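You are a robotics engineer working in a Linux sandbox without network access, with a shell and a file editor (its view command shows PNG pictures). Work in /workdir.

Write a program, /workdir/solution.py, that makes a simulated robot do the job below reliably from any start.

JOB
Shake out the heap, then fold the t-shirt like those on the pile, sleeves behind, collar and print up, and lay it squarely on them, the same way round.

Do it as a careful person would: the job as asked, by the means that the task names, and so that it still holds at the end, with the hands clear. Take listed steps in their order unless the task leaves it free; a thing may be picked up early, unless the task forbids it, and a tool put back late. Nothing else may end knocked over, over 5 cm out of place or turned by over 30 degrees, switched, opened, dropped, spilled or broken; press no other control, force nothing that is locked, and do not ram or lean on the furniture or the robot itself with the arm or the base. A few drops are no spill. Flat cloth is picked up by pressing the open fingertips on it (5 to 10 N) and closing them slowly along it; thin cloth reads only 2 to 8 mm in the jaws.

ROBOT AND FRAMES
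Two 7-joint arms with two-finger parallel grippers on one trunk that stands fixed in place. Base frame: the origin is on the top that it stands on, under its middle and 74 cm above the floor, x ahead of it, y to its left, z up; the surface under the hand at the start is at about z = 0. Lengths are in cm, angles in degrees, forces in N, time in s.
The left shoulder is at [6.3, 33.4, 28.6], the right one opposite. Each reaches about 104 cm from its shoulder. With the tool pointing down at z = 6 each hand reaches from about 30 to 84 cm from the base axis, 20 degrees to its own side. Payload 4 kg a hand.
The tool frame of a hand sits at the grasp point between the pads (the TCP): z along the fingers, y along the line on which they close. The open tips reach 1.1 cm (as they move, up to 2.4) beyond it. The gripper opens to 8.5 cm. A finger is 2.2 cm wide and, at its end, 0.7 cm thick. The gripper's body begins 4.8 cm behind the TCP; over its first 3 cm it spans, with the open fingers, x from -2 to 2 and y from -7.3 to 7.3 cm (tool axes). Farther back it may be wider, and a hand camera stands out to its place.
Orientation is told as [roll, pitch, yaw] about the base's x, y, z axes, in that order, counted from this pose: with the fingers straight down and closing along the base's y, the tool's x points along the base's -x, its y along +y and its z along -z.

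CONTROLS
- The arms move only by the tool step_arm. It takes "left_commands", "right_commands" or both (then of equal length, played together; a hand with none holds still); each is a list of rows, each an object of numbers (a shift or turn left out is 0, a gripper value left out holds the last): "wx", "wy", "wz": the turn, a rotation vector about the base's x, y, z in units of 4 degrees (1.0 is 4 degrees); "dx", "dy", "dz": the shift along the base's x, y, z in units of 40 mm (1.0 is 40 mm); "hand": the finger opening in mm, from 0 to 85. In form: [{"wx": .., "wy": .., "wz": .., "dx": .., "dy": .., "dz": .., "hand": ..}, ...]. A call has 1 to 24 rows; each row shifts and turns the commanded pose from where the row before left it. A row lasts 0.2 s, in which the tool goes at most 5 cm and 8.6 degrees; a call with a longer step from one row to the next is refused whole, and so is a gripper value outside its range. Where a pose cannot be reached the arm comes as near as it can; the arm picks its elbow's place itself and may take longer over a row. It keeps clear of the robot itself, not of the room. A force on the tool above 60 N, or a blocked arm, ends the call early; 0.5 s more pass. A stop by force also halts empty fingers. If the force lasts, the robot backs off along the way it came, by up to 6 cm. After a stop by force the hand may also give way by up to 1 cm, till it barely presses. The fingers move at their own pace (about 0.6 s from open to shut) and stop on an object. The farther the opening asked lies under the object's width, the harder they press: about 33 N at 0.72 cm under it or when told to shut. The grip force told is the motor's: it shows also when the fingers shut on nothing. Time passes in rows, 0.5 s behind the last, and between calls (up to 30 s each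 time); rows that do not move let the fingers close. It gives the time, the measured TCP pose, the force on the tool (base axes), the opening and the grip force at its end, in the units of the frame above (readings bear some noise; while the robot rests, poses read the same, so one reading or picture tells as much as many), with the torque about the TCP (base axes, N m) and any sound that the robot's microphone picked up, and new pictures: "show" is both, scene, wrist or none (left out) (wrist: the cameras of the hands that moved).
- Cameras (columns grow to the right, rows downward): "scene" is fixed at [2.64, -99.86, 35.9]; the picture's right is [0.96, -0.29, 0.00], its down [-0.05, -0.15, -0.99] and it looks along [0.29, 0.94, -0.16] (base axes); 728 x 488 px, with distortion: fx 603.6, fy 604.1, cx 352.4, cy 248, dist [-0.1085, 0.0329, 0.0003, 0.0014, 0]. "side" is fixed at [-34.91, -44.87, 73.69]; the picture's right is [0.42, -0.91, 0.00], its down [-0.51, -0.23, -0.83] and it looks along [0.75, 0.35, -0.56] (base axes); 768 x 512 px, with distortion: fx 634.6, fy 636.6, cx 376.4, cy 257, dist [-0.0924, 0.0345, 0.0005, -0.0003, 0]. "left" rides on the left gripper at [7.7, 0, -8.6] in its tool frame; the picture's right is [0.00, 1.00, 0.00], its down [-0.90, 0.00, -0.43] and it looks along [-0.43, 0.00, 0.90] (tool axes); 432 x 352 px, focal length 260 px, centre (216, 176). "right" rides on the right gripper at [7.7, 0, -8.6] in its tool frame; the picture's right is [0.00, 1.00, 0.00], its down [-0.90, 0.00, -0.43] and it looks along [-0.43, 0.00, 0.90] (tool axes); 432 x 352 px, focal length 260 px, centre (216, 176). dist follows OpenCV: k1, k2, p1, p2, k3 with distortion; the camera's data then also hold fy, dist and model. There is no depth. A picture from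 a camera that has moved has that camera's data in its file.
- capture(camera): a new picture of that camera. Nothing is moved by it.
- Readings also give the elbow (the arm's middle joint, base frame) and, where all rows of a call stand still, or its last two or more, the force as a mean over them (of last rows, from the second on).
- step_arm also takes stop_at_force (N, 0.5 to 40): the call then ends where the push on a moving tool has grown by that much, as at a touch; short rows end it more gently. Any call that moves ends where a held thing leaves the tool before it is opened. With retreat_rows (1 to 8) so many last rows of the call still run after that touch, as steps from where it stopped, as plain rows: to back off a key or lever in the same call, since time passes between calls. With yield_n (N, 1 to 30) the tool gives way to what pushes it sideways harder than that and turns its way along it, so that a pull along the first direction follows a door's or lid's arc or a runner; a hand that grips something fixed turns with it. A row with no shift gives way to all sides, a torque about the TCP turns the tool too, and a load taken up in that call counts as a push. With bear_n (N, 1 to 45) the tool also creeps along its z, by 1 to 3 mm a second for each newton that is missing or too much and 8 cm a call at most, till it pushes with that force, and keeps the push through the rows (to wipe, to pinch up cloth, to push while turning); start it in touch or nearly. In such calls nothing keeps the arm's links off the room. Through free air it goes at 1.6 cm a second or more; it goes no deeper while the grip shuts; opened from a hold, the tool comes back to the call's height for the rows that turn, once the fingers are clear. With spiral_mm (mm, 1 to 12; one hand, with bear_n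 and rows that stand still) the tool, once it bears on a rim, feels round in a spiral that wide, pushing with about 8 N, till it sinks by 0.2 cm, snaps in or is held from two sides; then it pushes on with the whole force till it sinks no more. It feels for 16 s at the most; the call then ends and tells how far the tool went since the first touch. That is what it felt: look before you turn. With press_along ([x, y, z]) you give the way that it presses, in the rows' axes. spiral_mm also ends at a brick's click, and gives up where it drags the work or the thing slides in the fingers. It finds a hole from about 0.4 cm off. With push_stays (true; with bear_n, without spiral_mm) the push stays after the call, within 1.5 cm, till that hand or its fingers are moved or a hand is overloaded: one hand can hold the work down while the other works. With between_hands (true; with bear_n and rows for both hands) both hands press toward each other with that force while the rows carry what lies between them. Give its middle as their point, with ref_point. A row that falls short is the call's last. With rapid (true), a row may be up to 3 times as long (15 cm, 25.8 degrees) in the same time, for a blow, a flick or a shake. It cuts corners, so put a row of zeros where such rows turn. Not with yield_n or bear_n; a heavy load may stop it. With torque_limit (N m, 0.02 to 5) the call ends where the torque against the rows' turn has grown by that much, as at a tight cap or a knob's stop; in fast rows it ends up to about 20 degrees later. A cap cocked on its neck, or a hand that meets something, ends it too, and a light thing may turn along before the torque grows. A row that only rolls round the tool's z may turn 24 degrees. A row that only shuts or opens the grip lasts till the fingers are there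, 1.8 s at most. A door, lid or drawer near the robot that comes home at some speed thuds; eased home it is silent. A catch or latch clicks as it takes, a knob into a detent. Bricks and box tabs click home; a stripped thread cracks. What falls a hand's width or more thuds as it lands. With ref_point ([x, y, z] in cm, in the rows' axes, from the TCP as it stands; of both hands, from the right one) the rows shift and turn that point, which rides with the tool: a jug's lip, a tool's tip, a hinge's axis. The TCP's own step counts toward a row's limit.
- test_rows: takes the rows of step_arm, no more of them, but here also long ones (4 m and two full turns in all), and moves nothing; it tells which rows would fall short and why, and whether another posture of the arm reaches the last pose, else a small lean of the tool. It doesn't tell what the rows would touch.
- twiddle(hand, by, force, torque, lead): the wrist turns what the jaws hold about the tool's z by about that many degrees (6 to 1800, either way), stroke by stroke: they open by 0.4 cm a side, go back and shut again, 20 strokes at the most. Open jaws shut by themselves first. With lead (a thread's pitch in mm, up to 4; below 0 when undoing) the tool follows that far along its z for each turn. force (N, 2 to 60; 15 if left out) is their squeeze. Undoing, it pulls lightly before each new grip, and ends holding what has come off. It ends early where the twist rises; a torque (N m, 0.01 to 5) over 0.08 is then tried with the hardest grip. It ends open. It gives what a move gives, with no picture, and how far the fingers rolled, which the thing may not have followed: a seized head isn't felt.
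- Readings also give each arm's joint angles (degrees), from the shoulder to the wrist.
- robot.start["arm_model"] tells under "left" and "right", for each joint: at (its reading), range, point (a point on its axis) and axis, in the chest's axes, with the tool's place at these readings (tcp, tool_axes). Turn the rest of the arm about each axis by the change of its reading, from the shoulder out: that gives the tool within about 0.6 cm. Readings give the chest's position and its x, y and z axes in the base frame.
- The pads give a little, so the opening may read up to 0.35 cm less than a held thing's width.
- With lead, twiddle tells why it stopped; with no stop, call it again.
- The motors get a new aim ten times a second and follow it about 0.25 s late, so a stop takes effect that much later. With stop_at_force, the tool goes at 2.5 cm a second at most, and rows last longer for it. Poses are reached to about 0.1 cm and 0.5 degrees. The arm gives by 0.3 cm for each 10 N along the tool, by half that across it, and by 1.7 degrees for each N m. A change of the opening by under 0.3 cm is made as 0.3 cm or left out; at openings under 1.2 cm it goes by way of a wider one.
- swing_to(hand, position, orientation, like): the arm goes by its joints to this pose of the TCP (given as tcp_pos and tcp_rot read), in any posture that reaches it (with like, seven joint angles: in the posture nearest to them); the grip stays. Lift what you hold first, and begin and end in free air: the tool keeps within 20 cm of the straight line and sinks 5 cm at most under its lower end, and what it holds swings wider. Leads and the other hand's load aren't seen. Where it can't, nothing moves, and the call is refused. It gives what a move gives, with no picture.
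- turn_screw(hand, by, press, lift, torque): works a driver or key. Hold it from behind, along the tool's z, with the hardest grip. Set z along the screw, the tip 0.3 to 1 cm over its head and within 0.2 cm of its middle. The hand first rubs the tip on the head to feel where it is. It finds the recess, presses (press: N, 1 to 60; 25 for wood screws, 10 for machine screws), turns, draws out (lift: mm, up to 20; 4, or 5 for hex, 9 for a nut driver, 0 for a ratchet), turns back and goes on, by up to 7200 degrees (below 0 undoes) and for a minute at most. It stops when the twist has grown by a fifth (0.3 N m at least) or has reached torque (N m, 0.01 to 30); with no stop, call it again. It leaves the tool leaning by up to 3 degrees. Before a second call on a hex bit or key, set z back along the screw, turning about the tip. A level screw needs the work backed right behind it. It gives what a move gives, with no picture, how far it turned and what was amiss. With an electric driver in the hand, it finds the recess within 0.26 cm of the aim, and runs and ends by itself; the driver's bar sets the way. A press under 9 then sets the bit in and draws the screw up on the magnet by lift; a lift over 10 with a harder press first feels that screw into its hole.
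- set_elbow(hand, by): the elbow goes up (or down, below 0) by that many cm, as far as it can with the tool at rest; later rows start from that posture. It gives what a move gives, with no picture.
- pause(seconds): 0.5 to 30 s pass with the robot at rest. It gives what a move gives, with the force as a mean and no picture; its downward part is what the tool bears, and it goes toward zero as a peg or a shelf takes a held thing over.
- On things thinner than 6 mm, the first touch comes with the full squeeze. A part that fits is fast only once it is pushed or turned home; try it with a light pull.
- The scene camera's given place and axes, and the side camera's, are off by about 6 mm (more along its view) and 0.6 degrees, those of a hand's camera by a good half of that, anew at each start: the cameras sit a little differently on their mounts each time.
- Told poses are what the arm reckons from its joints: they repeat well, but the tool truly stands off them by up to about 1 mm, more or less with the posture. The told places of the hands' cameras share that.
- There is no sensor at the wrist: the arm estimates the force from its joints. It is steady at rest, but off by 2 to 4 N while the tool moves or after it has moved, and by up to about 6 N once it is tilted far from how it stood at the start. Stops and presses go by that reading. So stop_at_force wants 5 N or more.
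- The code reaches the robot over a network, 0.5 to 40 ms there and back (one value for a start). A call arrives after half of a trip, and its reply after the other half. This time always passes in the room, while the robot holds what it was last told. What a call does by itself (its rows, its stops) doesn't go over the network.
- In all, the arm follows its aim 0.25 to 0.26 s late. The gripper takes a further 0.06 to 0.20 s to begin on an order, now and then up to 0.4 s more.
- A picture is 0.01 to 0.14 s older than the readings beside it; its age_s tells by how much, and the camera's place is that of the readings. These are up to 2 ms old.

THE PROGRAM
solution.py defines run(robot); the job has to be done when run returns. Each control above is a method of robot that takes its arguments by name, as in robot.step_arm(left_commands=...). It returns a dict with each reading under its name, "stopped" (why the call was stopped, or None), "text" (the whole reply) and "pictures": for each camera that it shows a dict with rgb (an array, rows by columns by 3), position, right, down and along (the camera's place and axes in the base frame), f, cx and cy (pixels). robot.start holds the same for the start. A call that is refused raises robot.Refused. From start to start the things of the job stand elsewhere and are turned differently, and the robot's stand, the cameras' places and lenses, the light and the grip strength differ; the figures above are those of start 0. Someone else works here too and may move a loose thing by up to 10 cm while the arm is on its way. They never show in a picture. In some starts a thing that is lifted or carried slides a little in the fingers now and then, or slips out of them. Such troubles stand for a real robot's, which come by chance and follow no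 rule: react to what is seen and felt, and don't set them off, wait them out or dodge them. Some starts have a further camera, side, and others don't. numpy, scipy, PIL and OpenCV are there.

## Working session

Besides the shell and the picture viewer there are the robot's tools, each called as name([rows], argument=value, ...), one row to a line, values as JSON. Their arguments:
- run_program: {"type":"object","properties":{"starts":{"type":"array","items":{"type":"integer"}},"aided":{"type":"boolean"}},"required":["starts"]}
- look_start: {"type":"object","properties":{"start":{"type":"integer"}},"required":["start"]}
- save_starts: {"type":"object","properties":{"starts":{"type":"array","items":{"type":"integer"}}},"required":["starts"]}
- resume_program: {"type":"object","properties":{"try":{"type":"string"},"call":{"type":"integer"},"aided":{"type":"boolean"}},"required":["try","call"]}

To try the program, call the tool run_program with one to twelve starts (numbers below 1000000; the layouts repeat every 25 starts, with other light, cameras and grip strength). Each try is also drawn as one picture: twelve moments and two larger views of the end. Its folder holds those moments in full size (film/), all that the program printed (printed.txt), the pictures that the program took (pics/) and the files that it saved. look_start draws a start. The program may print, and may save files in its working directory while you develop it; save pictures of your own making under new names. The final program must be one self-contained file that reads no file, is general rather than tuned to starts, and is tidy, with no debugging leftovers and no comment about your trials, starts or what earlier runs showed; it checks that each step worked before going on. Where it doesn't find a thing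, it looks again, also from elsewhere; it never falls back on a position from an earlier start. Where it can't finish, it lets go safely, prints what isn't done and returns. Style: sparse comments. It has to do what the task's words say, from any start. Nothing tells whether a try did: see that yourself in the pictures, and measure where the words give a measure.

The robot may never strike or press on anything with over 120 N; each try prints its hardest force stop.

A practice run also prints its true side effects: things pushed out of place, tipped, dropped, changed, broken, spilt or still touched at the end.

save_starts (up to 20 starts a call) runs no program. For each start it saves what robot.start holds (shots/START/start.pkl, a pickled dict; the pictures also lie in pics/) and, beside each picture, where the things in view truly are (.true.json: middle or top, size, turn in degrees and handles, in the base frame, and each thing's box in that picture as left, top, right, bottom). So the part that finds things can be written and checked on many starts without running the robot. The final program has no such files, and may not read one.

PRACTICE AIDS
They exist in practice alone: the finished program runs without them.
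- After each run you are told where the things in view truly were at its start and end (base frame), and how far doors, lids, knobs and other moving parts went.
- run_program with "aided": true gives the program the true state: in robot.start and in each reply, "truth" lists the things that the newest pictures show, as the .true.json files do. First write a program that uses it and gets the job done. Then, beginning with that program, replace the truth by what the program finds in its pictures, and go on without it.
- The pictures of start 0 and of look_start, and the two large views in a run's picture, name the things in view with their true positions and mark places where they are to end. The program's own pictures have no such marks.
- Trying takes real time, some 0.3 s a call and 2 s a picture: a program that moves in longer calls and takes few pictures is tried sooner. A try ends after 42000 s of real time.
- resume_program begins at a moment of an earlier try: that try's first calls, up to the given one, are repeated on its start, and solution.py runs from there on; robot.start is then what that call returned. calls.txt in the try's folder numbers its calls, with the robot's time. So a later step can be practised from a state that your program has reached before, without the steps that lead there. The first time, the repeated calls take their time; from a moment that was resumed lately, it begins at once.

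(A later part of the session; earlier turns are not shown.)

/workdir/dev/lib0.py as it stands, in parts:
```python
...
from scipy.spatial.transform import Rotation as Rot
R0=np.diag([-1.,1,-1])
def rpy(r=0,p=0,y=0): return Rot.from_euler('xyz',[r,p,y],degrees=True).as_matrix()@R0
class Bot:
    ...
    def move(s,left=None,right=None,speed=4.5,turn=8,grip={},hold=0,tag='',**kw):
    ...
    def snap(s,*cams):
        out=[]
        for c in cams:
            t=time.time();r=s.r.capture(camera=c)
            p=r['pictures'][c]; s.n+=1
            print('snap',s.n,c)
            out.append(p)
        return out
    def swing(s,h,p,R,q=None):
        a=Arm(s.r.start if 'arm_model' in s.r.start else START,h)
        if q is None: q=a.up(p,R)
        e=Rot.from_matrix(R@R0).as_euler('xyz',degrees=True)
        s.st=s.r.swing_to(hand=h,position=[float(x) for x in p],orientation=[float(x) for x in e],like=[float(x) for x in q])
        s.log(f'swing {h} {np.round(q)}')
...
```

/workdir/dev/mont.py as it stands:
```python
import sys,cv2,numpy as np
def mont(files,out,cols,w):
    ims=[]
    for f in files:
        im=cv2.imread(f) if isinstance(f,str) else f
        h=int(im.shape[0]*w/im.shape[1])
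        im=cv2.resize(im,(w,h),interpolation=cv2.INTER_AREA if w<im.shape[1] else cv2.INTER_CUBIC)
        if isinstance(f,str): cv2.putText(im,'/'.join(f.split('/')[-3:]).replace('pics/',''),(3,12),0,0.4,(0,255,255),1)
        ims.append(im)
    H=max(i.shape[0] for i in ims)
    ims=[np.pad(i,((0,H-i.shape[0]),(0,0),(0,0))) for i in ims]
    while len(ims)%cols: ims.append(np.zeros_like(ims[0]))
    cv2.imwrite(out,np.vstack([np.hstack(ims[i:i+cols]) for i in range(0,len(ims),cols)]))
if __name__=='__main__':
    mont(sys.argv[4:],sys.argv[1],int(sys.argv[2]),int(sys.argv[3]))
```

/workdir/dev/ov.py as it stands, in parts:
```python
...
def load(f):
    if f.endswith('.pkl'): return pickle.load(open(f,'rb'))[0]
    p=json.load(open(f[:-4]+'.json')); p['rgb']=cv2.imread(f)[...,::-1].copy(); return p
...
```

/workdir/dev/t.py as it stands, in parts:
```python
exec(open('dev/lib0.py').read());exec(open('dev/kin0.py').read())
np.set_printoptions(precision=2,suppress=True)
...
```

run_program(starts=[0,25,50,75], aided=true)

```text
start 0: the program ran to its end; ended at 33 s after 14 calls; force stops 0; side effects: none; picture: runs/007_start0/film.png
truly, at the start (base frame, cm): rumpled teal t-shirt middle [24.1, -11.3, 3.2], its own corners (two of the hem, then the upper outer ends) [[16.2, -11.8, 0.1], [23.4, -10.9, 0.1], [29.1, -21.1, 0.1], [18.5, -3.6, 0.1]], the middle of its top edge [32.5, -13.5, 0.5], 21% lying open; folded teal t-shirt middle [15.7, -56.9, 3.6], turned -79.0 degrees
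truly, at the end (base frame, cm): rumpled teal t-shirt middle [35.8, -7.5, 0.9], its own corners (two of the hem, then the upper outer ends) [[50.0, 2.8, 0.2], [50.9, -26.3, 0.3], [26.9, -25.8, 2.3], [28.4, 14.2, 0.9]], the middle of its top edge [37.7, -8.0, 0.6], 60% lying open; folded teal t-shirt middle [15.7, -56.9, 3.6], turned -79.0 degrees; folded teal t-shirt middle [15.7, -56.0, 1.5], turned -82.0 degrees
 [28.02, 5.24, 24.72] [-0.2, 0.1, -179.7] F [-0.2, -2.3, -1.5] w 0.23 25.6 q [53.8, 10.2, 2.7, 106.9, -0.3, 63.0, -51.3]
     right [33.9, -20.11, 24.81] [0.1, -0.3, 179.9] F [-0.5, -1.0, -1.1] w 0.43 32.7 q [15.6, 4.7, -9.6, 113.5, 0.9, 62.2, -25.8]
     T [[16.5, -10.5, 0.2], [26.5, -13.1, 0.2], [33.8, -20.2, 22.1], [28.2, 5.2, 20.6]] [36.3, -12.4, 6.8] 0.27 24.4
[118s t=23.4]  stop=stopped in row 6 (left hand): the arm was blocked; the commanded pose is now the measured one
     left [44.61, 14.89, 44.76] [-0.2, 0.0, -179.8] F [-0.4, -1.1, -1.4] w 0.23 25.2 q [32.9, 16.4, 12.1, 61.3, -3.3, 102.6, -22.2]
     right [44.9, -24.84, 44.76] [0.1, -0.3, 179.9] F [-0.1, -0.7, 0.4] w 0.43 32.5 q [8.9, 12.6, -3.8, 66.4, 0.9, 101.4, -12.6]
     T [[45.6, 5.0, 11.2], [43.7, -23.7, 15.5], [44.8, -24.9, 42.1], [44.9, 14.3, 40.9]] [46.1, -7.4, 30.9] 0.18 44.3
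snap 1 scene
snap 2 side
[135s t=25.0]  stop=None
     left [58.14, 14.97, 30.02] [-0.1, 0.1, -179.7] F [-0.4, -1.2, -0.2] w 0.23 24.8 q [24.9, 34.5, 11.9, 60.1, -6.6, 86.0, -14.8]
     right [58.02, -25.03, 29.97] [0.1, -0.3, 179.8] F [-0.5, -1.1, 0.6] w 0.43 32.9 q [7.2, 31.0, -2.6, 66.0, 1.4, 83.4, -9.8]
     T [[53.7, 4.7, 0.2], [57.4, -23.9, 0.8], [57.9, -25.1, 27.3], [58.4, 14.4, 26.2]] [59.3, -7.4, 16.3] 0.18 29.6
[167s t=28.1]  stop=None
     left [27.92, 14.97, 4.04] [-0.2, 0.1, -179.7] F [-0.1, -1.0, -0.3] w 0.23 25.7 q [43.2, 28.9, 5.0, 136.4, -8.6, 15.0, -30.7]
     right [27.98, -24.96, 4.02] [0.1, -0.3, 179.9] F [1.1, -0.5, 0.8] w 0.43 33.3 q [18.7, 27.0, -1.4, 144.8, 4.0, 8.6, -24.0]
     T [[50.0, 2.8, 0.2], [50.9, -26.3, 0.3], [27.9, -25.0, 1.4], [28.3, 14.3, 0.8]] [37.7, -8.0, 0.6] 0.6 3.7
[185s t=30.4] open stop=None
     left [27.97, 14.92, 20.14] [-0.1, 0.3, -179.8] F [0.2, -1.7, -1.3] w 4.03 0.1 q [48.9, 4.7, 10.2, 123.5, -0.8, 51.7, -38.4]
     right [27.92, -25.05, 20.17] [0.1, -0.1, 179.9] F [-0.6, -1.9, -0.5] w 4.03 0.1 q [8.8, -1.4, -10.6, 129.8, -0.3, 51.8, -19.3]
     T [[50.0, 2.8, 0.2], [50.9, -26.3, 0.3], [27.0, -25.8, 2.3], [28.4, 14.2, 0.9]] [37.7, -8.0, 0.6] 0.6 4.4
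[189s t=33.4]  stop=None
     left [37.74, -1.26, 42.76] [0.0, -16.3, -179.8] F [1.0, -0.5, -1.3] w 8.51 0.0 q [37.4, 32.9, -6.8, 41.7, -8.4, 117.2, -46.9]
     right [38.67, -47.19, 37.72] [0.1, -0.2, 179.8] F [-0.1, 0.5, 1.0] w 4.03 0.2 q [-11.6, 5.6, 13.6, 87.7, -1.2, 86.9, 25.0]
     T [[50.0, 2.8, 0.2], [50.9, -26.3, 0.3], [26.9, -25.8, 2.3], [28.4, 14.2, 0.9]] [37.7, -8.0, 0.6] 0.6 4.4
snap 3 left
snap 4 side

start 25: the program ran to its end; ended at 46 s after 15 calls; force stops 1, the hardest at 60 N; side effects: none; picture: runs/007_start25/film.png
truly, at the start (base frame, cm): rumpled teal t-shirt middle [24.1, -11.3, 3.2], its own corners (two of the hem, then the upper outer ends) [[16.2, -11.8, 0.1], [23.4, -10.9, 0.1], [29.1, -21.1, 0.1], [18.5, -3.6, 0.1]], the middle of its top edge [32.5, -13.5, 0.5], 21% lying open; folded teal t-shirt middle [15.8, -56.9, 3.6], turned -79.0 degrees; folded teal t-shirt middle [15.7, -56.0, 1.5], turned -82.0 degrees; shirt board middle [15.4, -56.6, 0.3], turned -80.0 degrees
truly, at the end (base frame, cm): rumpled teal t-shirt middle [36.7, -7.2, 0.9], its own corners (two of the hem, then the upper outer ends) [[51.5, 3.6, 0.2], [51.5, -24.6, 0.2], [28.5, -25.4, 0.8], [28.9, 14.7, 0.5]], the middle of its top edge [38.6, -7.3, 0.6], 62% lying open; folded teal t-shirt middle [15.8, -56.9, 3.6], turned -79.0 degrees; folded teal t-shirt middle [15.7, -56.0, 1.5], turned -82.0 degrees
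e
     left [44.65, 14.85, 44.76] [-0.2, 0.1, 180.0] F [0.4, -0.7, -0.8] w 0.24 24.4 q [32.5, 16.5, 11.3, 61.2, -3.0, 102.6, -22.3]
     right [44.78, -24.88, 44.72] [0.1, 0.0, -180.0] F [1.3, 1.0, 0.4] w 0.64 3.0 q [8.4, 12.2, -4.5, 67.0, 1.1, 100.9, -12.6]
     T [[45.9, 5.5, 10.9], [43.1, -24.0, 14.7], [44.7, -24.8, 41.1], [45.2, 14.8, 41.2]] [48.5, -7.4, 31.3] 0.21 43.9
[220s t=32.6] shake stop=stopped in row 8 (right hand): the arm was blocked; the commanded pose is now the measured one
     left [44.55, 14.89, 44.73] [-0.1, 0.2, 180.0] F [1.3, -0.1, -0.2] w 0.24 24.5 q [30.9, 16.1, 8.9, 61.7, -2.3, 102.2, -22.8]
     right [44.57, -24.96, 44.72] [0.0, 0.4, -180.0] F [0.7, 0.4, -0.9] w 0.64 2.6 q [8.4, 11.6, -4.5, 67.7, 1.0, 100.4, -12.5]
     T [[44.4, 5.7, 10.7], [42.2, -23.8, 14.5], [44.5, -24.8, 41.1], [45.1, 14.8, 41.2]] [48.1, -7.3, 31.2] 0.2 43.9
snap 1 scene
snap 2 side
[240s t=35.0]  stop=None
     left [57.87, 14.93, 30.07] [-0.1, 0.5, 179.9] F [0.1, -0.5, -0.5] w 0.24 24.5 q [23.8, 33.6, 9.2, 61.3, -4.9, 85.0, -15.7]
     right [58.0, -25.02, 30.11] [0.0, 0.4, 180.0] F [-0.8, -0.3, -1.1] w 0.64 2.8 q [6.9, 30.4, -3.1, 66.7, 1.7, 82.6, -9.8]
     T [[53.9, 5.4, 0.2], [57.0, -24.0, 0.2], [58.0, -24.8, 26.5], [58.4, 14.9, 26.6]] [61.2, -7.3, 16.5] 0.21 29.3
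[281s t=39.7]  stop=None
     left [28.14, 15.08, 3.94] [-0.1, 0.5, 179.9] F [-0.2, -0.2, 1.3] w 0.24 24.9 q [42.2, 29.0, 3.9, 136.6, -6.2, 14.1, -32.7]
     right [28.07, -25.0, 3.91] [0.1, 0.3, 180.0] F [0.0, 1.8, -1.9] w 0.64 2.7 q [6.7, 28.6, -17.2, 144.8, 48.6, 11.2, -70.0]
     T [[51.5, 3.6, 0.2], [51.5, -24.6, 0.2], [28.1, -25.0, 0.4], [28.7, 14.9, 0.4]] [38.5, -7.4, 0.6] 0.62 3.1
[301s t=42.9] open stop=None
     left [28.12, 15.07, 20.01] [0.0, 0.6, 180.0] F [-0.1, 0.2, 0.0] w 4.05 0.0 q [46.4, 4.7, 7.8, 123.7, -0.3, 51.2, -38.4]
     right [28.13, -24.99, 19.99] [0.1, 0.6, -180.0] F [0.9, 0.4, -0.9] w 4.05 0.0 q [-34.2, -0.8, -52.4, 129.3, -0.5, 50.6, -17.9]
     T [[51.5, 3.6, 0.2], [51.5, -24.6, 0.2], [28.5, -25.4, 0.8], [28.9, 14.7, 0.5]] [38.6, -7.3, 0.6] 0.62 4.0
[303s t=45.7]  stop=None
     left [37.77, -1.3, 42.72] [-0.1, -16.2, 179.8] F [-0.6, -0.1, -1.1] w 8.53 0.1 q [38.3, 33.0, -5.0, 41.3, -9.2, 117.6, -46.0]
     right [38.68, -47.29, 37.78] [0.0, 0.6, 180.0] F [0.5, 2.2, -1.7] w 4.05 0.1 q [-48.0, 6.9, -27.5, 87.0, 3.0, 86.3, 20.5]
     T [[51.5, 3.6, 0.2], [51.5, -24.6, 0.2], [28.5, -25.4, 0.8], [28.9, 14.7, 0.5]] [38.6, -7.3, 0.6] 0.62 4.0
snap 3 left
snap 4 side

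start 50: the program ran to its end; ended at 42 s after 15 calls; force stops 1, the hardest at 60 N; side effects: none; picture: runs/007_start50/film.png
truly, at the start (base frame, cm): rumpled teal t-shirt middle [24.1, -11.3, 3.2], its own corners (two of the hem, then the upper outer ends) [[16.2, -11.8, 0.1], [23.4, -10.9, 0.1], [29.1, -21.1, 0.1], [18.5, -3.6, 0.1]], the middle of its top edge [32.5, -13.5, 0.5], 21% lying open; folded teal t-shirt middle [15.7, -56.9, 3.6], turned -79.0 degrees; folded teal t-shirt middle [15.7, -56.0, 1.5], turned -82.0 degrees; shirt board middle [15.4, -56.6, 0.3], turned -80.0 degrees
truly, at the end (base frame, cm): rumpled teal t-shirt middle [46.1, -6.0, 0.9], its own corners (two of the hem, then the upper outer ends) [[32.7, 4.9, 0.2], [26.9, -22.6, 1.0], [55.8, -25.8, 0.5], [57.2, 15.5, 0.7]], the middle of its top edge [52.9, -8.5, 0.2], 68% lying open; folded teal t-shirt middle [15.7, -56.9, 3.6], turned -79.0 degrees
44.6, 14.93, 44.77] [-0.4, -0.1, -179.8] F [0.1, 0.7, -0.5] w 0.36 4.7 q [31.8, 16.6, 10.4, 61.0, -2.7, 102.9, -22.7]
     right [44.74, -24.95, 44.76] [0.1, -0.4, 179.9] F [0.1, -0.8, -1.2] w 0.48 26.5 q [7.6, 12.5, -5.5, 66.5, 1.2, 101.5, -12.8]
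     T [[45.0, 5.6, 10.6], [43.7, -24.4, 14.5], [44.6, -25.0, 42.1], [45.5, 15.0, 41.7]] [48.5, -7.5, 32.1] 0.19 44.1
[219s t=30.9] shake stop=stopped in row 5 (right hand): the arm was blocked; the commanded pose is now the measured one
     left [43.57, 14.91, 44.75] [-0.5, -0.4, -179.7] F [-0.9, 0.7, -0.9] w 0.36 4.2 q [32.1, 15.4, 9.5, 62.7, -2.2, 102.7, -23.6]
     right [43.57, -24.9, 44.76] [0.1, -1.4, 179.8] F [0.5, -0.8, -0.5] w 0.48 26.7 q [7.8, 11.6, -5.5, 67.6, 0.9, 102.2, -13.2]
     T [[52.3, 5.0, 12.2], [48.2, -24.2, 15.4], [43.4, -25.0, 42.1], [44.5, 15.0, 41.7]] [48.1, -7.6, 32.5] 0.27 44.2
snap 1 scene
snap 2 side
[243s t=33.2]  stop=None
     left [25.09, 15.0, 32.04] [-0.6, -0.4, -179.8] F [0.0, -0.1, -1.2] w 0.36 4.3 q [42.0, -5.3, -1.0, 109.1, 0.0, 76.9, -43.3]
     right [25.05, -25.06, 32.03] [0.1, -1.5, 179.8] F [1.0, 0.0, -0.6] w 0.48 26.4 q [9.2, -12.7, -9.3, 114.7, -2.4, 79.4, -18.0]
     T [[28.1, 4.4, 0.2], [21.7, -24.1, 1.8], [24.8, -25.1, 29.3], [26.0, 15.0, 29.0]] [28.3, -7.5, 19.3] 0.19 31.5
[272s t=36.3]  stop=None
     left [55.82, 15.02, 4.05] [-0.6, -0.4, -179.8] F [-0.8, 1.1, -0.1] w 0.36 3.9 q [23.4, 47.3, 6.0, 87.5, -5.5, 46.0, -15.7]
     right [55.99, -24.94, 4.05] [0.2, -1.5, 179.8] F [0.7, -1.2, -1.0] w 0.48 26.6 q [6.5, 45.8, -4.1, 91.4, 4.1, 44.5, -12.5]
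     T [[32.7, 4.9, 0.2], [26.9, -22.6, 1.0], [55.7, -25.0, 1.4], [56.8, 15.0, 1.0]] [52.9, -8.5, 0.2] 0.67 3.6
[284s t=39.4] open stop=None
     left [55.92, 15.01, 19.99] [-0.6, -0.4, -179.8] F [-0.6, 0.9, -0.9] w 4.05 0.1 q [23.8, 35.3, 6.8, 77.3, -3.8, 68.3, -17.0]
     right [55.98, -24.87, 20.09] [0.2, -1.5, 179.8] F [0.3, 0.1, -0.7] w 3.96 0.0 q [6.1, 33.0, -4.8, 81.3, 2.7, 67.4, -11.5]
     T [[32.7, 4.9, 0.2], [26.9, -22.6, 1.0], [55.8, -25.8, 0.5], [57.2, 15.5, 0.7]] [52.9, -8.5, 0.2] 0.68 3.4
[285s t=41.6]  stop=None
     left [44.18, 0.46, 40.46] [-0.1, -14.2, -180.0] F [-0.1, 0.5, -0.7] w 8.52 0.1 q [31.2, 38.9, -12.8, 35.1, -1.6, 117.4, -42.7]
     right [43.49, -44.46, 35.61] [0.1, -1.4, 179.8] F [0.4, -0.7, -0.8] w 3.96 0.0 q [-16.7, 11.8, 0.1, 84.0, 0.5, 85.5, 16.6]
     T [[32.7, 4.9, 0.2], [26.9, -22.6, 1.0], [55.8, -25.8, 0.5], [57.2, 15.5, 0.7]] [52.9, -8.5, 0.2] 0.68 3.4
snap 3 left
snap 4 side

start 75: the program ran to its end; ended at 36 s after 14 calls; force stops 0; side effects: none; picture: runs/007_start75/film.png
truly, at the start (base frame, cm): rumpled teal t-shirt middle [24.1, -11.3, 3.2], its own corners (two of the hem, then the upper outer ends) [[16.2, -11.8, 0.1], [23.4, -10.9, 0.1], [29.1, -21.1, 0.1], [18.5, -3.6, 0.1]], the middle of its top edge [32.5, -13.5, 0.5], 21% lying open; folded teal t-shirt middle [15.7, -56.9, 3.6], turned -79.0 degrees; folded teal t-shirt middle [15.7, -56.0, 1.5], turned -82.0 degrees; shirt board middle [15.4, -56.6, 0.3], turned -80.0 degrees
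truly, at the end (base frame, cm): rumpled teal t-shirt middle [47.7, -39.5, 2.2], its own corners (two of the hem, then the upper outer ends) [[36.7, -44.8, 0.2], [39.9, -47.0, 3.2], [47.0, -25.3, 1.2], [50.1, -43.0, 0.1]], the middle of its top edge [50.2, -42.9, 4.7], 25% lying open
-13.9, 2.5], [33.7, -20.1, 22.3], [28.8, 5.4, 21.7]] [40.1, -8.2, 9.1] 0.27 24.3
[192s t=28.9]  stop=stopped in row 6 (right hand): the arm was blocked; the commanded pose is now the measured one
     left [44.75, 14.98, 44.76] [-0.4, 0.1, -179.8] F [-0.6, -0.4, 0.4] w 0.32 5.0 q [31.5, 16.5, 10.0, 61.1, -2.5, 102.7, -22.7]
     right [44.82, -24.95, 44.75] [0.2, -0.3, -180.0] F [0.8, -1.2, -1.0] w 0.6 2.7 q [9.8, 12.4, -2.6, 66.6, 0.7, 101.4, -12.1]
     T [[44.3, 6.3, 10.4], [46.4, -23.5, 14.1], [44.6, -25.0, 42.1], [45.4, 15.1, 41.6]] [48.1, -7.4, 31.5] 0.19 44.0
[211s t=31.6] shake stop=None
     left [44.67, 15.03, 44.76] [-0.4, 0.0, -179.7] F [-1.7, -0.1, 1.6] w 0.32 4.9 q [30.8, 16.5, 8.9, 61.1, -2.2, 102.7, -23.0]
     right [44.82, -24.96, 44.73] [0.2, -0.5, -180.0] F [-1.2, -1.3, -1.6] w 0.6 3.6 q [9.7, 12.5, -2.6, 66.5, 0.7, 101.5, -12.1]
     T [[57.5, 5.2, 14.2], [53.4, -24.1, 16.4], [44.6, -25.0, 42.0], [45.3, 15.1, 41.6]] [47.5, -7.2, 31.1] 0.36 44.0
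snap 1 scene
snap 2 side
[223s t=32.9] fling stop=stopped in row 1 (right hand): the arm was blocked; the commanded pose is now the measured one
     left [48.96, 14.95, 44.78] [-0.4, 0.1, -179.7] F [-0.6, 0.6, 1.6] w 0.32 5.3 q [27.9, 22.7, 9.4, 51.9, -3.3, 105.6, -20.4]
     right [49.11, -24.95, 44.76] [0.2, -0.4, -180.0] F [0.4, -0.3, 0.4] w 0.6 3.2 q [9.2, 18.8, -2.1, 57.9, 0.8, 103.8, -11.0]
     T [[53.6, 6.0, 10.8], [50.8, -24.2, 14.1], [49.0, -25.0, 42.1], [49.6, 15.0, 41.6]] [51.4, -7.2, 31.0] 0.2 44.1
[238s t=35.0] open stop=stopped in row 5 (left hand): the arm was blocked; the commanded pose is now the measured one
     left [48.79, 14.99, 44.79] [-0.6, -0.4, -179.7] F [-0.5, -0.4, -0.2] w 4.04 0.0 q [27.9, 23.0, 9.4, 51.6, -3.3, 106.3, -20.4]
     right [48.99, -25.03, 44.76] [0.4, -1.2, -180.0] F [0.3, -0.2, 0.4] w 4.0 0.1 q [9.2, 19.3, -2.0, 57.1, 0.9, 104.9, -10.9]
     T [[36.7, -44.8, 0.2], [39.9, -47.0, 3.2], [47.0, -25.3, 1.2], [50.1, -43.0, 0.1]] [50.2, -42.9, 4.7] 0.25 7.9
[240s t=35.8]  stop=stopped in row 2 (left hand): the arm was blocked; the commanded pose is now the measured one
     left [48.67, 14.98, 44.79] [-0.7, -0.7, -179.7] F [-0.9, 0.1, 1.6] w 8.52 0.1 q [27.9, 23.0, 9.4, 51.5, -3.3, 106.6, -20.5]
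     right [48.88, -25.2, 44.78] [0.4, -1.1, 180.0] F [0.4, -1.4, 0.2] w 4.0 0.1 q [9.0, 19.0, -2.1, 57.5, 0.9, 104.7, -10.8]
     T [[36.7, -44.8, 0.2], [39.9, -47.0, 3.2], [47.0, -25.3, 1.2], [50.1, -43.0, 0.1]] [50.2, -42.9, 4.7] 0.25 7.9
snap 3 left
snap 4 side
```

```bash
cd /workdir; ls runs
```

```text
002_start1
004_start0
005_start0
006_start0
007_start0
007_start25
007_start50
007_start75
```

```bash
cd /workdir; for s in 0 25 50 75; do echo == $s; grep -v "^     T" runs/007_start$s/printed.txt | sed -n '8,14p' | cut -c1-170; done; python3 dev/mont.py dev/a.png 3 640 $(for s in 0 25 50; do ls runs/007_start$s/pics/*left.png | tail -1; done) $(for s in 25 50 75; do ls runs/007_start$s/pics/*side.png | head -2 | tail -1; done)
```

```text
== 0
[18s t=17.1]  stop=None
     left [18.08, -3.24, 2.78] [0.4, -0.2, 179.9] F [-0.1, 0.0, 6.9] w 3.56 0.6 q [71.5, 36.5, 0.4, 119.0, -1.3, 24.1, -69.8]
     right [30.28, -19.8, 2.72] [0.2, -0.1, 140.0] F [0.0, -0.7, 2.6] w 4.09 0.1 q [28.3, 31.3, 0.1, 137.9, -0.2, 11.1, -68.1]
[68s t=19.6] close stop=None
     left [18.06, -3.32, 2.93] [0.2, -0.1, 179.8] F [-1.5, -0.6, 7.0] w 0.23 25.5 q [71.8, 36.4, 0.6, 118.8, -1.2, 24.6, -69.9]
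     right [30.33, -19.79, 2.66] [-0.2, 0.1, 140.0] F [-1.0, -1.4, 6.9] w 0.43 33.0 q [28.4, 31.3, 0.1, 138.3, -0.2, 10.2, -68.0]
[97s t=21.4]  stop=None
== 25
[19s t=17.5]  stop=None
     left [17.97, -3.15, 2.83] [-0.1, -0.2, 179.8] F [-0.3, 1.6, 7.4] w 3.51 0.1 q [71.4, 36.6, 0.0, 118.8, -0.3, 24.7, -70.8]
     right [30.25, -19.79, 2.63] [-0.2, -0.2, 140.0] F [-0.7, 1.7, -0.4] w 4.0 0.1 q [27.5, 31.4, -0.7, 138.3, 0.7, 10.2, -68.8]
[156s t=25.6] close stop=None
     left [18.02, -3.3, 2.95] [0.1, 0.2, -180.0] F [-0.8, -0.7, 7.1] w 0.6 2.6 q [71.9, 36.4, 0.4, 118.8, -0.3, 24.6, -71.3]
     right [30.28, -19.76, 2.6] [-0.2, 0.2, 139.9] F [-0.4, 2.4, 6.8] w 0.69 4.2 q [28.3, 31.4, -0.1, 138.4, 0.5, 9.9, -69.0]
[177s t=27.4]  stop=None
== 50
[19s t=17.2]  stop=None
     left [17.99, -3.26, 2.87] [0.1, 0.1, 180.0] F [-0.1, 1.8, 5.1] w 3.52 0.1 q [71.5, 36.5, 0.0, 118.9, 0.1, 24.4, -71.6]
     right [30.34, -19.78, 2.65] [0.1, -0.1, 139.9] F [-0.1, 0.0, 0.7] w 4.08 0.0 q [27.8, 31.4, -0.5, 137.9, 1.2, 10.8, -69.5]
[158s t=25.4] close stop=None
     left [18.07, -3.34, 2.94] [0.5, 0.1, 179.8] F [-1.0, -0.1, 6.8] w 0.41 5.6 q [71.2, 36.4, -0.2, 119.0, 0.1, 24.2, -71.2]
     right [30.39, -19.73, 2.67] [-0.1, 0.3, 139.9] F [-0.2, -2.4, 6.8] w 0.71 3.6 q [28.5, 31.4, 0.0, 138.0, 1.1, 10.5, -69.6]
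[183s t=27.2]  stop=None
== 75
[18s t=17.2]  stop=None
     left [17.99, -3.29, 2.84] [0.2, 0.0, 179.9] F [-0.9, -0.3, 6.9] w 3.52 1.2 q [71.1, 36.6, -0.6, 118.9, 0.8, 24.4, -72.1]
     right [30.31, -19.88, 2.66] [0.1, 0.0, 139.9] F [0.6, -1.1, 0.4] w 4.04 0.0 q [28.5, 31.3, 0.4, 138.1, -0.9, 10.7, -67.3]
[152s t=25.1] close stop=None
     left [18.06, -3.45, 2.96] [0.4, -0.1, 179.7] F [-0.9, -1.3, 7.1] w 0.36 6.5 q [70.7, 36.5, -0.9, 118.7, 0.7, 24.5, -71.7]
     right [30.32, -19.86, 2.75] [-0.1, 0.2, 139.9] F [0.1, -1.8, 1.2] w 0.64 3.6 q [28.7, 31.1, 0.6, 138.2, -1.0, 10.5, -67.3]
[172s t=26.9]  stop=None
```

View /workdir/dev/a.png

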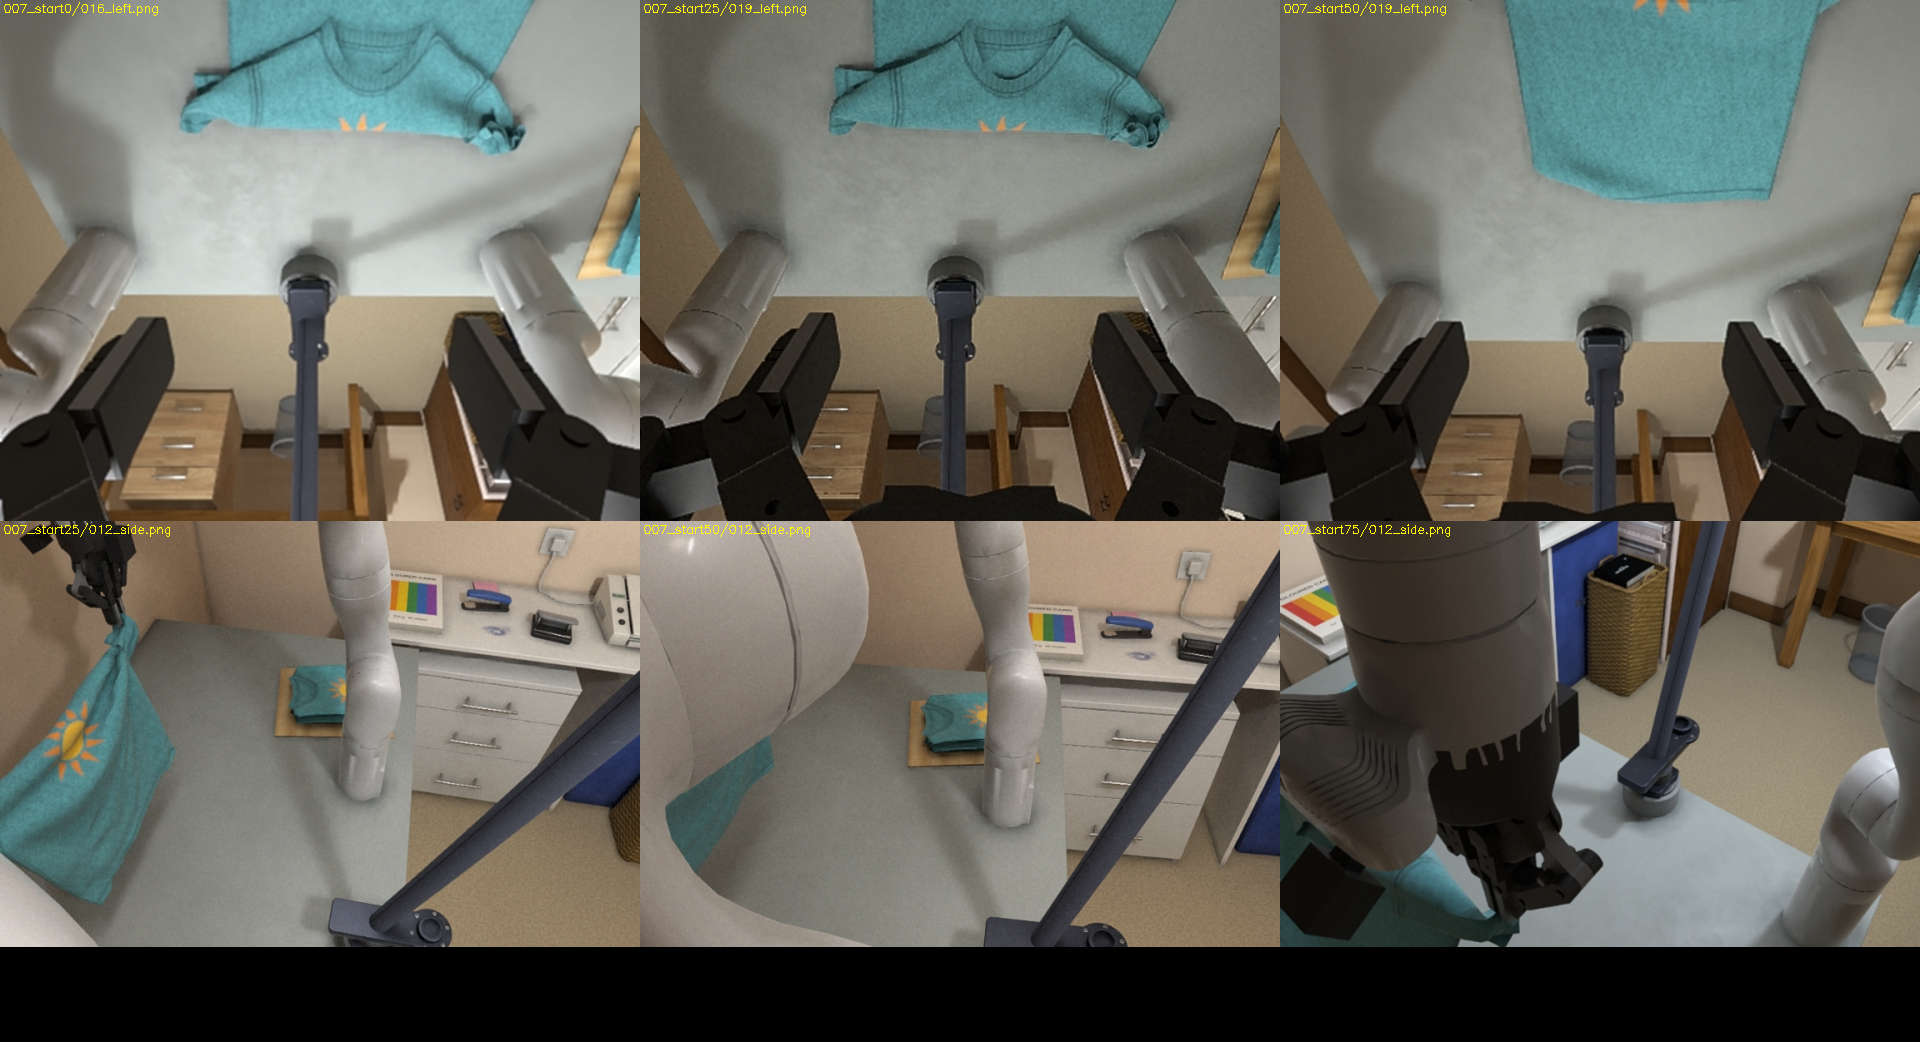

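```bash
cd /workdir; python3 - <<'E'
s=open('dev/lib0.py').read()
s=s.replace("R0=np.diag","LOG=open('log.txt','w',buffering=1) if 'runs' in os.getcwd() else sys.stdout\ndef print(*a): LOG.write(' '.join(map(str,a))+'\\n')\nR0=np.diag",1)
open('dev/lib0.py','w').write(s)
E
cat > dev/e4.py <<'E'
def lookat(cam,tgt,up=(0,0,1)):
    a=np.array(tgt,float)-cam;a/=np.linalg.norm(a)
    r=np.cross(a,up);r/=np.linalg.norm(r);d=np.cross(a,r)
    C=np.array([[0,1,0],[-.9025,0,-.4307],[-.4307,0,.9025]]).T
    R=np.array([r,d,a]).T@C.T
    return np.array(cam)-R@[7.7,0,-8.6],R
def run(robot):
    b=Bot(robot)
    b.move(right=([35,-45,30],None))
    for cam,tgt in (([30,10,52],[75,10,75]),([30,0,35],[75,-20,75]),([40,15,50],[55,-50,75])):
        p,R=lookat(cam,tgt)
        try: b.swing('left',p,R);b.snap('left')
        except robot.Refused as e: print(e)
E
cat dev/lib0.py dev/kin0.py dev/e4.py > solution.py
```

```text
(no output)
```

run_program(starts=[0])

```text
start 0: the program ran to its end; ended at 1 s after 4 calls; force stops 0; side effects: none; picture: runs/008_start0/film.png
truly, at the start (base frame, cm): rumpled teal t-shirt middle [24.1, -11.3, 3.2], its own corners (two of the hem, then the upper outer ends) [[16.2, -11.8, 0.1], [23.4, -10.9, 0.1], [29.1, -21.1, 0.1], [18.5, -3.6, 0.1]], the middle of its top edge [32.5, -13.5, 0.5], 21% lying open; folded teal t-shirt middle [15.7, -56.9, 3.6], turned -79.0 degrees
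truly, at the end (base frame, cm): rumpled teal t-shirt middle [24.1, -11.3, 3.2], its own corners (two of the hem, then the upper outer ends) [[16.2, -11.8, 0.1], [23.4, -10.9, 0.1], [29.1, -21.1, 0.1], [18.5, -3.6, 0.1]], the middle of its top edge [32.5, -13.5, 0.5], 21% lying open; folded teal t-shirt middle [15.7, -56.9, 3.6], turned -79.0 degrees; folded teal t-shirt middle [15.7, -56.0, 1.5], turned -82.0 degrees; shirt board middle [15.4, -56.6, 0.3], turned -80.0 degrees
```

```bash
cd /workdir; cut -c1-250 runs/008_start0/log.txt; cat > dev/t.py <<'E'
import pickle,glob,numpy as np,sys
sys.path.insert(0,'dev')
from mont import mont
L=[]
for i in list(range(27))+[50]:
    s=pickle.load(open(f'shots/{i}/start.pkl','rb'))
    print(i,[(c,np.round(s['pictures'][c]['position']).tolist(),round(s['pictures'][c]['along'][2],2)) for c in ('scene','side')])
E
python3 dev/t.py
```

```text
[1s t=1.2]  stop=None
     left [45.94, -1.02, 37.2] [0.0, 0.0, -0.1] F [-0.5, 0.1, 0.3] w 8.51 0.0 q [34.7, 30.9, -11.7, 53.5, 6.0, 96.1, 136.0]
     right [34.97, -45.0, 29.99] [0.0, -0.2, -0.1] F [0.8, -0.7, 1.0] w 8.51 0.1 q [31.4, 1.0, 56.0, 107.4, -0.9, 71.9, -155.2]
it found no way there; nothing moved
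it found no way there; nothing moved
it found no way there; nothing moved
0 [('scene', [3.0, -100.0, 36.0], np.float64(-0.16)), ('side', [-35.0, -45.0, 74.0], np.float64(-0.56))]
1 [('scene', [-53.0, -25.0, 54.0], np.float64(-0.44)), ('side', [65.0, -57.0, 83.0], np.float64(-0.62))]
2 [('scene', [98.0, 63.0, 33.0], np.float64(-0.12)), ('side', [-79.0, 32.0, 82.0], np.float64(-0.52))]
3 [('scene', [102.0, 55.0, 39.0], np.float64(-0.18)), ('side', [-49.0, 50.0, 113.0], np.float64(-0.74))]
4 [('scene', [-49.0, -34.0, 52.0], np.float64(-0.4)), ('side', [70.0, -56.0, 81.0], np.float64(-0.67))]
5 [('scene', [-50.0, -54.0, 43.0], np.float64(-0.25)), ('side', [19.0, -94.0, 60.0], np.float64(-0.41))]
6 [('scene', [-45.0, -74.0, 33.0], np.float64(-0.14)), ('side', [-69.0, -54.0, 90.0], np.float64(-0.54))]
7 [('scene', [93.0, -62.0, 47.0], np.float64(-0.28)), ('side', [-26.0, -9.0, 85.0], np.float64(-0.77))]
8 [('scene', [97.0, 45.0, 50.0], np.float64(-0.31)), ('side', [-28.0, 34.0, 80.0], np.float64(-0.73))]
9 [('scene', [104.0, 59.0, 38.0], np.float64(-0.17)), ('side', [105.0, 79.0, 94.0], np.float64(-0.59))]
10 [('scene', [-50.0, -36.0, 55.0], np.float64(-0.47)), ('side', [84.0, -68.0, 76.0], np.float64(-0.61))]
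11 [('scene', [-67.0, -97.0, 39.0], np.float64(-0.13)), ('side', [8.0, -93.0, 60.0], np.float64(-0.38))]
12 [('scene', [94.0, 58.0, 46.0], np.float64(-0.25)), ('side', [15.0, 78.0, 74.0], np.float64(-0.66))]
13 [('scene', [-54.0, -20.0, 38.0], np.float64(-0.23)), ('side', [83.0, -47.0, 75.0], np.float64(-0.58))]
14 [('scene', [14.0, -96.0, 41.0], np.float64(-0.22)), ('side', [-14.0, -53.0, 83.0], np.float64(-0.67))]
15 [('scene', [-46.0, -37.0, 39.0], np.float64(-0.29)), ('side', [-53.0, -28.0, 101.0], np.float64(-0.72))]
16 [('scene', [-48.0, -50.0, 49.0], np.float64(-0.33)), ('side', [77.0, -62.0, 70.0], np.float64(-0.5))]
17 [('scene', [-74.0, -58.0, 54.0], np.float64(-0.31)), ('side', [-19.0, -18.0, 87.0], np.float64(-0.85))]
18 [('scene', [99.0, 47.0, 55.0], np.float64(-0.37)), ('side', [88.0, 101.0, 80.0], np.float64(-0.46))]
19 [('scene', [-39.0, 55.0, 55.0], np.float64(-0.43)), ('side', [88.0, 36.0, 69.0], np.float64(-0.49))]
20 [('scene', [-97.0, 52.0, 43.0], np.float64(-0.18)), ('side', [-44.0, 46.0, 78.0], np.float64(-0.63))]
21 [('scene', [-86.0, 37.0, 41.0], np.float64(-0.18)), ('side', [-13.0, 45.0, 86.0], np.float64(-0.79))]
22 [('scene', [-31.0, 67.0, 56.0], np.float64(-0.41)), ('side', [88.0, 46.0, 69.0], np.float64(-0.49))]
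23 [('scene', [15.0, -92.0, 41.0], np.float64(-0.23)), ('side', [-35.0, -62.0, 107.0], np.float64(-0.69))]
24 [('scene', [-49.0, 27.0, 53.0], np.float64(-0.44)), ('side', [89.0, 88.0, 151.0], np.float64(-0.81))]
25 [('scene', [-43.0, -65.0, 47.0], np.float64(-0.28)), ('side', [5.0, 26.0, 82.0], np.float64(-0.75))]
26 [('scene', [-49.0, 13.0, 55.0], np.float64(-0.45)), ('side', [-14.0, -73.0, 72.0], np.float64(-0.59))]
50 [('scene', [12.0, -102.0, 53.0], np.float64(-0.31)), ('side', [6.0, 38.0, 74.0], np.float64(-0.62))]
```

```bash
cd /workdir; cat > dev/e4.py <<'E'
def run(robot):
    b=Bot(robot)
    b.move(right=([35,-45,30],None))
    b.move(left=([58,5,40],rpy(0,-65,-30)));b.snap('left')
    b.move(left=([58,5,50],rpy(0,-90,-30)));b.snap('left')
    b.move(left=([50,-15,50],rpy(0,-80,-60)));b.snap('left')
    b.move(left=([60,25,50],rpy(0,-80,0)));b.snap('left')
E
cat dev/lib0.py dev/kin0.py dev/e4.py > solution.py
```

```text
(no output)
```

run_program(starts=[0], aided=true)

```text
start 0: the program ran to its end; ended at 11 s after 9 calls; force stops 0; side effects: none; picture: runs/009_start0/film.png
truly, at the start (base frame, cm): rumpled teal t-shirt middle [24.1, -11.3, 3.2], its own corners (two of the hem, then the upper outer ends) [[16.2, -11.8, 0.1], [23.4, -10.9, 0.1], [29.1, -21.1, 0.1], [18.5, -3.6, 0.1]], the middle of its top edge [32.5, -13.5, 0.5], 21% lying open; folded teal t-shirt middle [15.7, -56.9, 3.6], turned -79.0 degrees
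truly, at the end (base frame, cm): rumpled teal t-shirt middle [24.1, -11.3, 3.2], its own corners (two of the hem, then the upper outer ends) [[16.2, -11.8, 0.1], [23.4, -10.9, 0.1], [29.1, -21.1, 0.1], [18.5, -3.6, 0.1]], the middle of its top edge [32.5, -13.5, 0.5], 21% lying open; folded teal t-shirt middle [15.7, -56.9, 3.6], turned -79.0 degrees; folded teal t-shirt middle [15.7, -56.0, 1.5], turned -82.0 degrees; shirt board middle [15.4, -56.6, 0.3], turned -80.0 degrees
```

```bash
cd /workdir; grep -v "right\|  T" runs/009_start0/log.txt | cut -c1-200;  python3 dev/mont.py dev/a.png 2 640 $(ls runs/009_start0/pics/*left.png | tail -4)
```

```text
[1s t=1.2]  stop=None
     left [45.94, -1.02, 37.2] [0.0, 0.0, -0.1] F [-0.5, 0.1, 0.3] w 8.51 0.0 q [34.7, 30.9, -11.7, 53.5, 6.0, 96.1, 136.0]
[2s t=3.9]  stop=None
     left [58.03, 5.09, 40.0] [-0.7, -64.9, -29.4] F [-1.4, 0.5, 0.0] w 8.51 0.0 q [40.6, 6.3, 16.0, 117.2, 34.5, -9.9, 146.3]
snap 1 left
[3s t=5.4]  stop=None
     left [58.0, 4.98, 50.05] [76.0, -90.0, -105.8] F [-1.3, -0.3, 0.5] w 8.51 0.1 q [50.8, 5.5, 26.6, 125.4, 8.2, -40.8, 171.4]
snap 2 left
[5s t=6.9]  stop=None
     left [49.99, -15.06, 49.93] [-0.2, -80.0, -59.6] F [-1.9, -1.7, -0.2] w 8.51 0.1 q [43.0, 11.0, 7.2, 106.6, 56.1, -29.0, 130.4]
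snap 3 left
[8s t=11.4]  stop=None
     left [59.96, 25.06, 50.0] [-0.8, -80.3, 0.2] F [-2.8, -1.0, 1.2] w 8.51 0.1 q [-70.7, -14.7, -71.5, 121.5, 9.0, -17.7, 157.6]
snap 4 left
```

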